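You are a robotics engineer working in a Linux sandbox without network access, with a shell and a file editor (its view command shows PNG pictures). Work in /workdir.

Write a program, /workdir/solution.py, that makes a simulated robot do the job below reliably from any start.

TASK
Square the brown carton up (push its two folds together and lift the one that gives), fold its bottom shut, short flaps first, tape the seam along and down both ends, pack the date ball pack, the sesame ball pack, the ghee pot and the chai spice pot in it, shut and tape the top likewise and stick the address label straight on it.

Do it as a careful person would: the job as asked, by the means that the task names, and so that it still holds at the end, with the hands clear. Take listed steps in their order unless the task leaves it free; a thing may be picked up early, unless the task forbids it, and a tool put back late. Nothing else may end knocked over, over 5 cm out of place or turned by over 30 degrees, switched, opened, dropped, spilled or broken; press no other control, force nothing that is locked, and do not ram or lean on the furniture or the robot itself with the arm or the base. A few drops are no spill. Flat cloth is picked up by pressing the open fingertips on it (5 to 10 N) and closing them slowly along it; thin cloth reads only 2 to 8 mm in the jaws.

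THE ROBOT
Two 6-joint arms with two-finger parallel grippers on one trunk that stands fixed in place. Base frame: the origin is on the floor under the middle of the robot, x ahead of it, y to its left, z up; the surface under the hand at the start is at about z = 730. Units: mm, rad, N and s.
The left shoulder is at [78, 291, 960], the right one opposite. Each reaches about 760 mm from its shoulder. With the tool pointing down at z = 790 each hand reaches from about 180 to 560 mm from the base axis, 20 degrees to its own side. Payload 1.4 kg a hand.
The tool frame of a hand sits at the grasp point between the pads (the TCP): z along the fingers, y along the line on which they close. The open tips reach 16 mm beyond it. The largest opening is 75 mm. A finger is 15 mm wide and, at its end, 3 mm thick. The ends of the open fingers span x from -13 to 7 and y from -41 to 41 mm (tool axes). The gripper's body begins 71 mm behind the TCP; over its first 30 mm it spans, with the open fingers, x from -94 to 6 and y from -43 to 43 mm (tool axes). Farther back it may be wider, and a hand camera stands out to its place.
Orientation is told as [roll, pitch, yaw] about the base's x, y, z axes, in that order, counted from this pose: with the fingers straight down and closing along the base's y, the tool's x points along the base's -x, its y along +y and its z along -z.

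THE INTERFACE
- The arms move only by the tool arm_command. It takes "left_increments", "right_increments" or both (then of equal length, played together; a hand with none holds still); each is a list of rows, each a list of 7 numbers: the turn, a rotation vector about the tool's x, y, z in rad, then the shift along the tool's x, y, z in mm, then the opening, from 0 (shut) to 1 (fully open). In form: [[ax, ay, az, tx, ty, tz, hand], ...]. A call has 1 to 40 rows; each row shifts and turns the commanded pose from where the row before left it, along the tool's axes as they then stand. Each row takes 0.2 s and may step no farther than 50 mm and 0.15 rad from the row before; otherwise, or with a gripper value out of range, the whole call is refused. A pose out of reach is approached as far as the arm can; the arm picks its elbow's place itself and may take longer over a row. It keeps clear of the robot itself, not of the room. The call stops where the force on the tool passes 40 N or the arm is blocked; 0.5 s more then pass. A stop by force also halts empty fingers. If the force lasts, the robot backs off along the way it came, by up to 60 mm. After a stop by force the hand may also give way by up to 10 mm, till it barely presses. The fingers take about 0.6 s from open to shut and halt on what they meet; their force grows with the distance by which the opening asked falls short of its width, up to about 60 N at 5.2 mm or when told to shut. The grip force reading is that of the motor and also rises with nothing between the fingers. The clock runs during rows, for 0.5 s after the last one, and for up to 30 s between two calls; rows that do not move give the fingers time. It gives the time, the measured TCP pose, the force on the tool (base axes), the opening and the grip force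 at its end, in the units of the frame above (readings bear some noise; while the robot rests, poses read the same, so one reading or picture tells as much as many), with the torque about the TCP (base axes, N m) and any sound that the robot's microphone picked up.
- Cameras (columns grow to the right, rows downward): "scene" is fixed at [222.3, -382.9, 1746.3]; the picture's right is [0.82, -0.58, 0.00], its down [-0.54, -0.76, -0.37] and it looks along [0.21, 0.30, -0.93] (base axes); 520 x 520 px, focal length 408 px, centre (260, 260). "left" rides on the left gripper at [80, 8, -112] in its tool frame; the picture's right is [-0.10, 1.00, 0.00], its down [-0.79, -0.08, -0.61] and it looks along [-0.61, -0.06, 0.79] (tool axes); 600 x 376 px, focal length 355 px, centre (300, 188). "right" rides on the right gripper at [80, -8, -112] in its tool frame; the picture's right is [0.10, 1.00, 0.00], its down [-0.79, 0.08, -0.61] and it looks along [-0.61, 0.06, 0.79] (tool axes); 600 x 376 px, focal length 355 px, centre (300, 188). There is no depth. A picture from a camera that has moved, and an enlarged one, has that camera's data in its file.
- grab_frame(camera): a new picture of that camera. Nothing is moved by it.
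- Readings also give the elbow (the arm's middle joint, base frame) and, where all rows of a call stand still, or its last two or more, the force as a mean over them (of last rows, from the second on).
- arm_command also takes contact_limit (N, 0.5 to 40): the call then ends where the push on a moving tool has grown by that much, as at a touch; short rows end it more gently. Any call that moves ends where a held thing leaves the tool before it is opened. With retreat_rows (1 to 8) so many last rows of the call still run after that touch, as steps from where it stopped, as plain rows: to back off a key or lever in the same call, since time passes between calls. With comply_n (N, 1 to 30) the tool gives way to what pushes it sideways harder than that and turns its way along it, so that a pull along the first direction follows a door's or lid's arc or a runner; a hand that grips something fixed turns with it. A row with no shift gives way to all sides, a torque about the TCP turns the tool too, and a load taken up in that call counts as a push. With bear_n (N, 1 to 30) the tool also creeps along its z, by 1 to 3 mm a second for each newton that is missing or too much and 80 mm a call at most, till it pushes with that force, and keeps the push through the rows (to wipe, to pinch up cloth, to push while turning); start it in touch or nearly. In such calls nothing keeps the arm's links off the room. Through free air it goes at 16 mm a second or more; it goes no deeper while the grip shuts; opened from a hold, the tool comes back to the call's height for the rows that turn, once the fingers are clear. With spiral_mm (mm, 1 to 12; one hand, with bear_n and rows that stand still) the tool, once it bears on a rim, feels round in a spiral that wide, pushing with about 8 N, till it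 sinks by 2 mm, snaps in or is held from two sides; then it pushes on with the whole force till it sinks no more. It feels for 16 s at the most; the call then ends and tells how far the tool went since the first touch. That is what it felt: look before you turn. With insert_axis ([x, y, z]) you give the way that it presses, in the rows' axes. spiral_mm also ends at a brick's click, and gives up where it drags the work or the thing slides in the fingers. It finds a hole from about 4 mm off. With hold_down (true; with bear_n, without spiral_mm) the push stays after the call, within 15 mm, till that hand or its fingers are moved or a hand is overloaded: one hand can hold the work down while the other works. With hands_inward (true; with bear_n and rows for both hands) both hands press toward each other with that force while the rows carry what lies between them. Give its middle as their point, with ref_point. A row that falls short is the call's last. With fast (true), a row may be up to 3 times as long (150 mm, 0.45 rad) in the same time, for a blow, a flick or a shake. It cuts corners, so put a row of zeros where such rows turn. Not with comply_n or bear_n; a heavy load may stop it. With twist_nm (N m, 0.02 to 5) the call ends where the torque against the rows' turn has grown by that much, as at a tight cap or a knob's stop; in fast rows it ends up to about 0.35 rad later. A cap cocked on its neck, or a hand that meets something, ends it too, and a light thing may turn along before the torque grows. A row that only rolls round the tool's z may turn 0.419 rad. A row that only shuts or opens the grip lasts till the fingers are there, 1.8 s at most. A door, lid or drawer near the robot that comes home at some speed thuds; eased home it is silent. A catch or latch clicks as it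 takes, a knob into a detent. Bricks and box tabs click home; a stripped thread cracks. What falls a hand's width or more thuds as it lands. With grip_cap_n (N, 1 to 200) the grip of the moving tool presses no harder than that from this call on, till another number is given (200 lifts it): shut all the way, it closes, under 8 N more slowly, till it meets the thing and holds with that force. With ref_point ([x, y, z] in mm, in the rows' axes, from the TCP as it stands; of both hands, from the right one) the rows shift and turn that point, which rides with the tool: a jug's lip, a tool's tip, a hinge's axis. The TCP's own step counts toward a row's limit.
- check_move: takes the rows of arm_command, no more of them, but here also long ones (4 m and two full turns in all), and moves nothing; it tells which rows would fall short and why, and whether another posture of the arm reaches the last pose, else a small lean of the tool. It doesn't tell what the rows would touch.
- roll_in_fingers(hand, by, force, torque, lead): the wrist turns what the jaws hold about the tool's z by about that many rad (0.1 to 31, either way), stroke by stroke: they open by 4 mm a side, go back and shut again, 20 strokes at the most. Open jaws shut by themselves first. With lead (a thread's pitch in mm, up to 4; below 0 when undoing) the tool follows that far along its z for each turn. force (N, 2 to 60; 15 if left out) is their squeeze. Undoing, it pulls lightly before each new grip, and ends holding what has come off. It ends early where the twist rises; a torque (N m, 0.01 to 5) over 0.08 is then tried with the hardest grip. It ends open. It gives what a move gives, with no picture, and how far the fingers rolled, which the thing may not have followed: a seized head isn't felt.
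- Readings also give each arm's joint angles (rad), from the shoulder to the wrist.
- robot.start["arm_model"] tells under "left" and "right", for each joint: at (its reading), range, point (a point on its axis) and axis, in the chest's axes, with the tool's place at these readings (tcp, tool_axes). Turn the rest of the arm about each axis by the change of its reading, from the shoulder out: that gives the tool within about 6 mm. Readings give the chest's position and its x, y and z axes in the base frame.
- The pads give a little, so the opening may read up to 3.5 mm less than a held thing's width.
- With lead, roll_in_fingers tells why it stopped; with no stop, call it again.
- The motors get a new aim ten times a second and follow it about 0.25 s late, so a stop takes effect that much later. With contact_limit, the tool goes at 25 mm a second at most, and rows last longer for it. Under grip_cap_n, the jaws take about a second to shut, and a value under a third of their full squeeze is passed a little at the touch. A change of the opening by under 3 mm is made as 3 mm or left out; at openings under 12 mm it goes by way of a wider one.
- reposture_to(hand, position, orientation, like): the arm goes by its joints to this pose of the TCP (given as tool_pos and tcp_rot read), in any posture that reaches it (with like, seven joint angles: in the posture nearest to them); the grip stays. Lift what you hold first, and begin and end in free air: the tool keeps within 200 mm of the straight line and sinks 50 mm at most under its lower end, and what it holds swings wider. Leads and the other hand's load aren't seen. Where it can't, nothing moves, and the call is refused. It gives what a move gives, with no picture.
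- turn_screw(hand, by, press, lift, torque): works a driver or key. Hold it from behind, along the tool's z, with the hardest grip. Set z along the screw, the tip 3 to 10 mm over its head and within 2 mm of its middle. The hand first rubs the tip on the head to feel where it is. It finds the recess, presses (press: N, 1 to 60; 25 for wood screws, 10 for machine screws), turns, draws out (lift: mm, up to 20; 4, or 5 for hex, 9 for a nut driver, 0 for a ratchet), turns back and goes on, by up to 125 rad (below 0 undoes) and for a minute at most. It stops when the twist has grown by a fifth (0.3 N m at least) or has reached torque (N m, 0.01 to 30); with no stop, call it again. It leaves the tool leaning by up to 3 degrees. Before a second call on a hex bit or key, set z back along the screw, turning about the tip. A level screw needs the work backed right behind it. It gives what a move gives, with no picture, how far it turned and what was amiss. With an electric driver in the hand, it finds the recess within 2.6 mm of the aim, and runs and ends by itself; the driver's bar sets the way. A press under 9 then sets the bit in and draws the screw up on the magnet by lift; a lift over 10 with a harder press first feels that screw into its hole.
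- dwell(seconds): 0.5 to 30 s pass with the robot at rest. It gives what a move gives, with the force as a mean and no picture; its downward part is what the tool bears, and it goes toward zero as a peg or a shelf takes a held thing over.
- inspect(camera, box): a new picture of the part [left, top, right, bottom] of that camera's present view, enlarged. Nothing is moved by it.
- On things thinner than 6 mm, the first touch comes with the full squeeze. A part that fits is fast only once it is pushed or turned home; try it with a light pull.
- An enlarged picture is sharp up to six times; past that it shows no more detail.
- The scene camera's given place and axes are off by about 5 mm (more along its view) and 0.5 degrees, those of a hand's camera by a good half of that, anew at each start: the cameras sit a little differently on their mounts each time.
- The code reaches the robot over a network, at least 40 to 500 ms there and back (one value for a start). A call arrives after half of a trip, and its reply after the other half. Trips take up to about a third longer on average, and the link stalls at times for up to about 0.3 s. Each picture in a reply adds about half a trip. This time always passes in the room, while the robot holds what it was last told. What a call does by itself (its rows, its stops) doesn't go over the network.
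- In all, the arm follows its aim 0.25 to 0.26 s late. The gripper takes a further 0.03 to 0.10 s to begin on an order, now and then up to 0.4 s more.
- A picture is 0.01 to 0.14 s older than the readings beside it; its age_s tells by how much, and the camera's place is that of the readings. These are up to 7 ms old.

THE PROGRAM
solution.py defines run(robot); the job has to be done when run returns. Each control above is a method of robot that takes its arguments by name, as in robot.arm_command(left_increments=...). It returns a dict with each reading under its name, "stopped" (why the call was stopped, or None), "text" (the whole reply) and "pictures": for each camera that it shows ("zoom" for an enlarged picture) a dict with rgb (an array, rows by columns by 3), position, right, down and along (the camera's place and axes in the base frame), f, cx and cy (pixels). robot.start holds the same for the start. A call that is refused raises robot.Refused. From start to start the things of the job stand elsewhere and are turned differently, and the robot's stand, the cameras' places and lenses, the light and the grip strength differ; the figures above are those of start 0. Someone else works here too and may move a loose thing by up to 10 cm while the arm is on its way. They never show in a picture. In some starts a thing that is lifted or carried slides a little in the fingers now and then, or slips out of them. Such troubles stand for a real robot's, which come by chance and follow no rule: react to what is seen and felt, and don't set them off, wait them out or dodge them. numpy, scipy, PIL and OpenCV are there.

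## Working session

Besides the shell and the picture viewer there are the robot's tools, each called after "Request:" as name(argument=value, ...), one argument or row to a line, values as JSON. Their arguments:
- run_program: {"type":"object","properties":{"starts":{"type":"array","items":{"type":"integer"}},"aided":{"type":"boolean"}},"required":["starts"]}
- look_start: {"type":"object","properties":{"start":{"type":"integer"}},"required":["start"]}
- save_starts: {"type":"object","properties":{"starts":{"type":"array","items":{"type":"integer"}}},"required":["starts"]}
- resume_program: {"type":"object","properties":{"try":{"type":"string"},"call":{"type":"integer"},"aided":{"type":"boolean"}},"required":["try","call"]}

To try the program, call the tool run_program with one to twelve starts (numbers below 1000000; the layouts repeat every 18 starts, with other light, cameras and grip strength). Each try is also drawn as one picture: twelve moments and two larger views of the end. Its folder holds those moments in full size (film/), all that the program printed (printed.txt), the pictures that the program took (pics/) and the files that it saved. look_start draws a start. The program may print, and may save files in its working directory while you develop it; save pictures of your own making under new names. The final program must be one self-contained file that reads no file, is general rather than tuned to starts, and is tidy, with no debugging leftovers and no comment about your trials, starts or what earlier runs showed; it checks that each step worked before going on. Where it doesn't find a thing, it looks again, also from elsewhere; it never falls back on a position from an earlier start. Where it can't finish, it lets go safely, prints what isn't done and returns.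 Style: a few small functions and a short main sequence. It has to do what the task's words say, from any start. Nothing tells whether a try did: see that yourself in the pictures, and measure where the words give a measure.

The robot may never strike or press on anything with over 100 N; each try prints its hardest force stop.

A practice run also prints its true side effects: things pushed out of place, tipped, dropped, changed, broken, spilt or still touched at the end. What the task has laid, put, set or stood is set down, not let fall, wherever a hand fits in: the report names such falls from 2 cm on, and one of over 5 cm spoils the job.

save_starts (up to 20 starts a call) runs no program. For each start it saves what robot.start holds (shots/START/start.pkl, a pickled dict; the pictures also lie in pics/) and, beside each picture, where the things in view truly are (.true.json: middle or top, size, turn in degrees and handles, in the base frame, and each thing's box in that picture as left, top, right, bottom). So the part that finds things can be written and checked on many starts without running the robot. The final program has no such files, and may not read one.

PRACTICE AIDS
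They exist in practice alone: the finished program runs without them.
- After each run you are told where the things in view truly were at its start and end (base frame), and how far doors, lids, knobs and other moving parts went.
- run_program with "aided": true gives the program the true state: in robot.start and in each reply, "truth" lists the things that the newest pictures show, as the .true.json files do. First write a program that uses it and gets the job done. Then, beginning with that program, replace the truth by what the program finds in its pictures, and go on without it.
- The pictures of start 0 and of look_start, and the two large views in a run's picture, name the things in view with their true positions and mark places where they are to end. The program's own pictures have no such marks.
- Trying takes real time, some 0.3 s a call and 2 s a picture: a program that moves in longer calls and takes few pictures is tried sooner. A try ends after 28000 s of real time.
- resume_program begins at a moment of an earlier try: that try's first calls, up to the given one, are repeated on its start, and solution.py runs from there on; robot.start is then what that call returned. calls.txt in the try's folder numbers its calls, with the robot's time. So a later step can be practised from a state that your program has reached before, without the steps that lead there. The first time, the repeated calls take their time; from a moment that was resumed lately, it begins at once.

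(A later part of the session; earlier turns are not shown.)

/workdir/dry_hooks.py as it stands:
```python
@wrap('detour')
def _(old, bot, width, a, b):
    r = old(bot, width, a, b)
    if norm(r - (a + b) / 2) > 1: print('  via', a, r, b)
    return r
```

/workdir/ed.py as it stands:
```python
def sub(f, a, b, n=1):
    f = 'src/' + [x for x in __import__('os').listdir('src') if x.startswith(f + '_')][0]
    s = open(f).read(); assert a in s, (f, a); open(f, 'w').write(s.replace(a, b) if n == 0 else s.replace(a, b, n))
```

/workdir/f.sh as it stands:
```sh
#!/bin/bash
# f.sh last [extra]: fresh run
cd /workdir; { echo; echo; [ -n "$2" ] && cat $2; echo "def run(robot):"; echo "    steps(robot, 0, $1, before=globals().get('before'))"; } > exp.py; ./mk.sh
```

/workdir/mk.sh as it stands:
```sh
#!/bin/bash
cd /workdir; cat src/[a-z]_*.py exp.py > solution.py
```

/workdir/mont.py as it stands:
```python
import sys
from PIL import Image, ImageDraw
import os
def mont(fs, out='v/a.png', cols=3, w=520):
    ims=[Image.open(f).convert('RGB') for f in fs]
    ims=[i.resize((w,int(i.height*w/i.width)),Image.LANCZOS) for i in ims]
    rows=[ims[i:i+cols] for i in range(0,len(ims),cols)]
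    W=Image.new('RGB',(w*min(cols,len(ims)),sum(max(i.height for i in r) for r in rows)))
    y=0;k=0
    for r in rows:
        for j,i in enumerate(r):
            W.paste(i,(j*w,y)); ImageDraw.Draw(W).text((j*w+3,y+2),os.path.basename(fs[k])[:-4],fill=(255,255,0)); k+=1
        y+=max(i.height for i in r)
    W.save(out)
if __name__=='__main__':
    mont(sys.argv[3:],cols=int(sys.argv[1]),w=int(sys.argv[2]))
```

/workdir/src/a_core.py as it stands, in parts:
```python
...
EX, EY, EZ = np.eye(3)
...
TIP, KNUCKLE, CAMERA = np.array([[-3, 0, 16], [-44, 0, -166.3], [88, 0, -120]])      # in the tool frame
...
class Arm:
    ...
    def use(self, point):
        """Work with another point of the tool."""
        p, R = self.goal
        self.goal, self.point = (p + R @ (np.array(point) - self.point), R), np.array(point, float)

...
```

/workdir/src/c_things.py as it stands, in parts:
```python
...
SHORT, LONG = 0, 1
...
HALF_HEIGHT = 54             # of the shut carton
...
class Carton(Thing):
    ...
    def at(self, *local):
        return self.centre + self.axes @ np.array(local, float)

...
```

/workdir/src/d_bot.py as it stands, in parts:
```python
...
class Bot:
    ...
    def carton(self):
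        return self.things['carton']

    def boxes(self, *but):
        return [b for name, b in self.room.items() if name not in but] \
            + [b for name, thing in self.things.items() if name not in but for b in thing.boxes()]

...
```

Request:
resume_program(
  try="109_start273",
  call=961,
  aided=true,
)

```text
start 273: the program ran to its end; ended at 2551 s after 490 calls; force stops 0; side effects: none; picture: runs/116_start273/film.png
truly, at the start (base frame, mm): brown carton middle [362.0, -220.0, 732.0], turned -112.0 degrees; date ball pack middle [320.0, 30.0, 761.0], turned -167.0 degrees; brown carton inside top [321.0, -204.0, 808.0], turned -112.0 degrees; sesame ball pack middle [301.0, 113.0, 761.0], turned -167.0 degrees; ghee pot middle [324.0, 216.0, 763.0], turned -167.0 degrees; chai spice pot middle [236.0, 196.0, 761.0], turned -167.0 degrees; address label middle [545.0, -45.0, 805.0], turned -102.0 degrees; order board middle [297.0, 128.0, 736.0], turned -167.0 degrees; brown carton left bottom flap middle [297.0, -156.0, 738.0], turned to 0.0 degrees (shut 90.0, open 0.0); brown carton front bottom flap middle [280.0, -187.0, 732.0], turned to 0.0 degrees (shut 90.0, open 0.0); brown carton left wall middle [375.0, -188.0, 738.0], turned to 2.0 degrees (shut 90.0, open 0.0); brown carton back bottom flap middle [224.0, -326.0, 741.0], turned to 0.0 degrees (shut 90.0, open 0.0); brown carton back wall middle [306.0, -359.0, 741.0], turned to 178.0 degrees (shut 90.0, open 0.0); brown carton left top flap middle [454.0, -219.0, 738.0], turned to 0.0 degrees (shut 90.0, open 0.0); label feeder middle [570.0, -51.0, 767.0], turned -102.0 degrees; brown carton front top flap middle [445.0, -253.0, 732.0], turned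 to 0.0 degrees (shut 90.0, open 0.0)
truly, at the end (base frame, mm): brown carton middle [501.0, -165.0, 782.0], turned -51.0 degrees; address label middle [545.0, -45.0, 805.0], turned -102.0 degrees; red tape gun middle [368.0, -559.0, 759.0], turned -19.0 degrees; brown carton back wall middle [387.0, -268.0, 782.0], turned to 92.6 degrees (shut 90.0, open 0.0); order board middle [297.0, 128.0, 736.0], turned -167.0 degrees; brown carton right wall middle [515.0, -303.0, 782.0], turned to 87.4 degrees (shut 90.0, open 0.0); brown carton back top flap middle [416.0, -243.0, 833.0], turned to 90.0 degrees (shut 90.0, open 0.0); brown carton right top flap middle [490.0, -274.0, 827.0], turned to 92.8 degrees (shut 90.0, open 0.0); carton leaflet middle [680.0, -385.0, 863.0], turned -92.0 degrees; brown carton front top flap middle [472.0, -189.0, 833.0], turned to 90.3 degrees (shut 90.0, open 0.0); brown carton left top flap middle [398.0, -159.0, 829.0], turned to 89.9 degrees (shut 90.0, open 0.0); brown carton left wall middle [373.0, -130.0, 782.0], turned to 87.4 degrees (shut 90.0, open 0.0)
truly, parts that move: brown carton left bottom flap turns from 90 (shut) to 0 (open) degrees: 0 at the start, 0 to 0 on the way, 0 at the end; brown carton front bottom flap turns from 90 (shut) to 0 (open) degrees: 0 at the start, 0 to 90 on the way, 90 at the end; brown carton left wall turns from 90 (shut) to 0 (open) degrees: 2 at the start, 2 to 87.5 on the way, 87.4 at the end; brown carton back bottom flap turns from 90 (shut) to 0 (open) degrees: 0 at the start, 0 to 90 on the way, 90 at the end; brown carton back wall turns from 90 (shut) to 0 (open) degrees: 178 at the start, 92.5 to 178 on the way, 92.6 at the end; brown carton left top flap turns from 90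 (shut) to 0 (open) degrees: 0 at the start, 0 to 90 on the way, 89.9 at the end; brown carton front top flap turns from 90 (shut) to 0 (open) degrees: 0 at the start, 0 to 90.3 on the way, 90.3 at the end; brown carton back top flap turns from 90 (shut) to 0 (open) degrees: 53.1 at the start, 53.1 to 90.3 on the way, 90 at the end
  FAILED #18 @1020 the tape is not heard to run ['tape_seam:1734', 'listen:1728']
  FAILED #18 @1090 the tape is not heard to run ['tape_seam:1737', 'listen:1728']
  FAILED #18 @1167 the tape is not heard to run ['tape_seam:1743', 'listen:1728']
  FAILED #18 @1280 the tape is not heard to run ['tape_seam:1747', 'listen:1728']
END 20 @ 1451
```

```bash
cd /workdir && cut -c1-230 runs/116_start273/log.txt | grep -v "^       [dsgc]\|^    1[0-9]*  [lr]\|Trouble\|see.*tape g"; python3 mont.py 5 310 runs/116_start273/w[1-4].png runs/116_start273/s18.png
```

```text
  see 962 carton sure 1.7 [ 425 -191  782  135] moved [0 0 0 0]
  see 969 carton sure 1.8 [ 424 -191  782  135] moved [0 0 0 0]
  T 969  c[ 428 -196  782] d[-6  1  0] r[0 0 1] w87.5 up[88 93 53 42] dn[? ? ? 90]
  see 981 carton sure 1.8 [ 430 -194  782  129] moved [-4 -4  0  4]
  grip 992 21.8 tilt 14 az 20 yaw -160 e [ 0.5  0.9 -0.6]
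  see 999 carton sure 1.2 [ 426 -191  782  130] moved [-4  2  0  1]
  T 999  c[ 430 -195  782] d[-6  0  0] r[ 0  0 -1] w87.5 up[88 93 53 42] dn[? ? ? 90]
  FAILED #18 @1020 the tape is not heard to run ['tape_seam:1734', 'listen:1728']
  T 1021 f1020 c[ 429 -196  781] d[-6  2 -1] r[0 0 0] w87.4 up[90 93 90 90] dn[? ? ? ?]
  see 1036 carton sure 1.6 [ 428 -193  782  129] moved [ 2 -2  0 -1]
  grip 1049 21.8 tilt 14 az 21 yaw -159 e [ 0.6 -1.1  0.8]
  see 1056 carton sure 1.3 [ 425 -192  782  128] moved [-3  0  0 -1]
  T 1056  c[ 428 -195  782] d[-4 -1  0] r[0 0 2] w87.4 up[89 93 53 53] dn[? ? ? 90]
  FAILED #18 @1090 the tape is not heard to run ['tape_seam:1737', 'listen:1728']
  T 1091 f1090 c[ 428 -195  781] d[-4 -1 -1] r[0 0 2] w87.4 up[90 93 90 90] dn[? ? ? ?]
  tape  R-127,-47 R-128,-31 R-128,-11 S-19,10
  see 1106 carton sure 1.6 [ 426 -194  782  128] moved [ 1 -1  0  0]
  grip 1117 21.8 tilt 14 az 20 yaw -160 e [ 0.4  0.8 -0.4]
  see 1124 carton sure 1.5 [ 423 -190  782  131] moved [-3  4  0  2]
  T 1124  c[ 428 -194  782] d[-6 -1  0] r[0 0 0] w87.4 up[89 93 53 53] dn[? ? ? 90]
  FAILED #18 @1167 the tape is not heard to run ['tape_seam:1743', 'listen:1728']
  T 1168 f1167 c[ 428 -195  782] d[-7 -1  0] r[0 0 0] w87.4 up[90 93 90 90] dn[? ? ? ?]
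  tape  R-127,-47 R-129,-30 R-129,-10 R-100,9 R-84,9 R-42,10 R-20,9 R14,9 S101,10
  see 1184 carton sure 1.9 [ 424 -194  782  129] moved [ 1 -4  0 -2]
  grip 1194 21.8 tilt 14 az 21 yaw -159 e [ 1.  -0.7  0.5]
  see 1201 carton sure 1.8 [ 423 -192  782  130] moved [-1  2  0  1]
  T 1201  c[ 428 -195  782] d[-5 -2  0] r[0 0 1] w87.4 up[90 93 90 90] dn[? ? ? ?]
  FAILED #18 @1280 the tape is not heard to run ['tape_seam:1747', 'listen:1728']
  T 1281 f1280 c[ 435 -205  782] d[-17  -1   0] r[0 0 1] w87.4 up[90 93 90 90] dn[? ? ? ?]
  tape  R-139,-45 R-139,-45 R-139,-35 R-138,-10 R-101,8 R-86,8 R-80,8 RR-43,8 R-20,8 RR15,8 R36,8 RR70,8 R111,-15 S107,-29
  see 1297 carton sure 1.8 [ 432 -202  782  128] moved [ 10 -10   0  -2]
  grip 1308 21.8 tilt 14 az 21 yaw -159 e [-0.  -0.7  0.2]
  see 1315 carton sure 1.8 [ 432 -200  782  130] moved [-1  2  0  2]
  T 1315  c[ 435 -205  782] d[-6  0  0] r[0 0 1] w87.4 up[90 93 90 90] dn[? ? ? ?]
  tape  R-140,-45 R-141,-33 R-141,-5 R-136,2 R-95,9 R-82,9 R-45,9 R-20,9 RR14,9 R37,9 RR74,9 R104,3 S104,-28 R110,-15 R111,-52 R110,-41 R110,-48 S219,-6
#18 tape the top @961 t2511 cpu 55 m 0.12 s -4l[412 -81 838] g 8l[ 388 -100  891] 
  grip 1437 21.8 tilt 45 az 23 yaw 23 e [-0.5  0.4  0.1]
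#19 put the tape gun back @1423 t2548 cpu 5 m 0.20 s 999 g 47 
  T 1451 s19 c[ 444 -216  782] d[-21   1   0] r[0 0 1] w87.4 up[90 93 90 90] dn[? ? ? ?]
END 20 @ 1451
```

View /workdir/v/a.png

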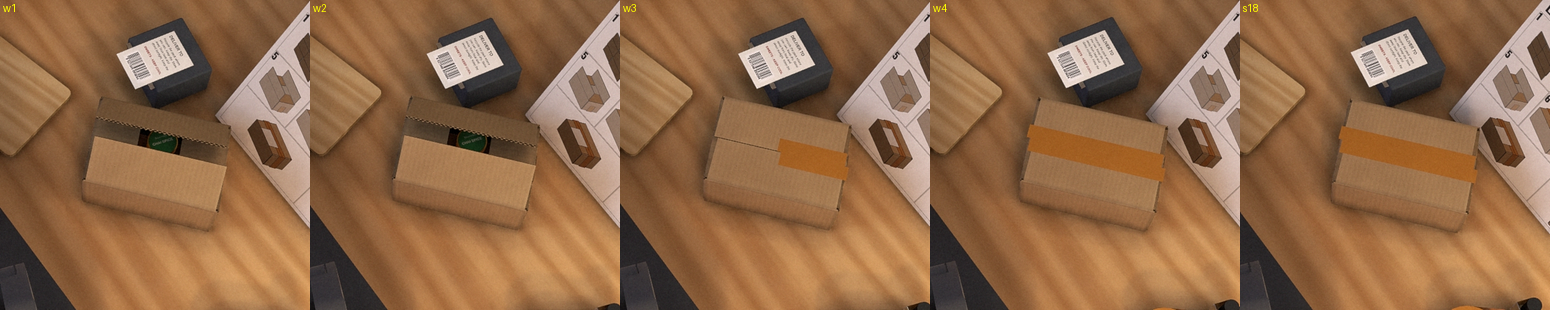

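```bash
cd /workdir && cat > e1.py <<'E'
from ed import sub
sub('h', '''    left.use(TIP)
    ways = [dict(p=carton.at(60, 0, HALF_HEIGHT + h), force=-f * EZ, bear=EZ * (f > 0), grip=g / 75, boxes=bot.boxes('carton'), others=others)
            for h, f, g in ((70, 0, 75), (40, 1, 75), (25, 6, 66), (12, 10, 50), (5, 13, 36))]
''', '''    left.use(TIP)
    forces = (0, 1, 6, 10, 13) if carton.angles[1, LONG, 1] < 90 else (0, 0, 0, 0, 13)
    ways = [dict(p=carton.at(60, 0, HALF_HEIGHT + h), force=-f * EZ, bear=EZ * (f > 0), grip=g / 75, boxes=bot.boxes('carton'), others=others)
            for h, g, f in zip((70, 40, 25, 12, 5), (75, 75, 66, 50, 36), forces)]
''')
E
python3 e1.py && V=-1 timeout 500 python3 dry.py 0-21 5 2>&1 | tail -5; ./f.sh 30
```

```text
#14 draw the packs clear of the flaps @343 t771 cpu 0 m 0.16 s -6l[ 523 -170  758] g 21 <<<
  label turn 0.0 [  0. -31.  54.]
  label turn 0.0 [  0. -31.  54.]
END 22 @ 616
station [ 450. -100.  136.] [ 450. -100.  136.] real 147 MB 178
```

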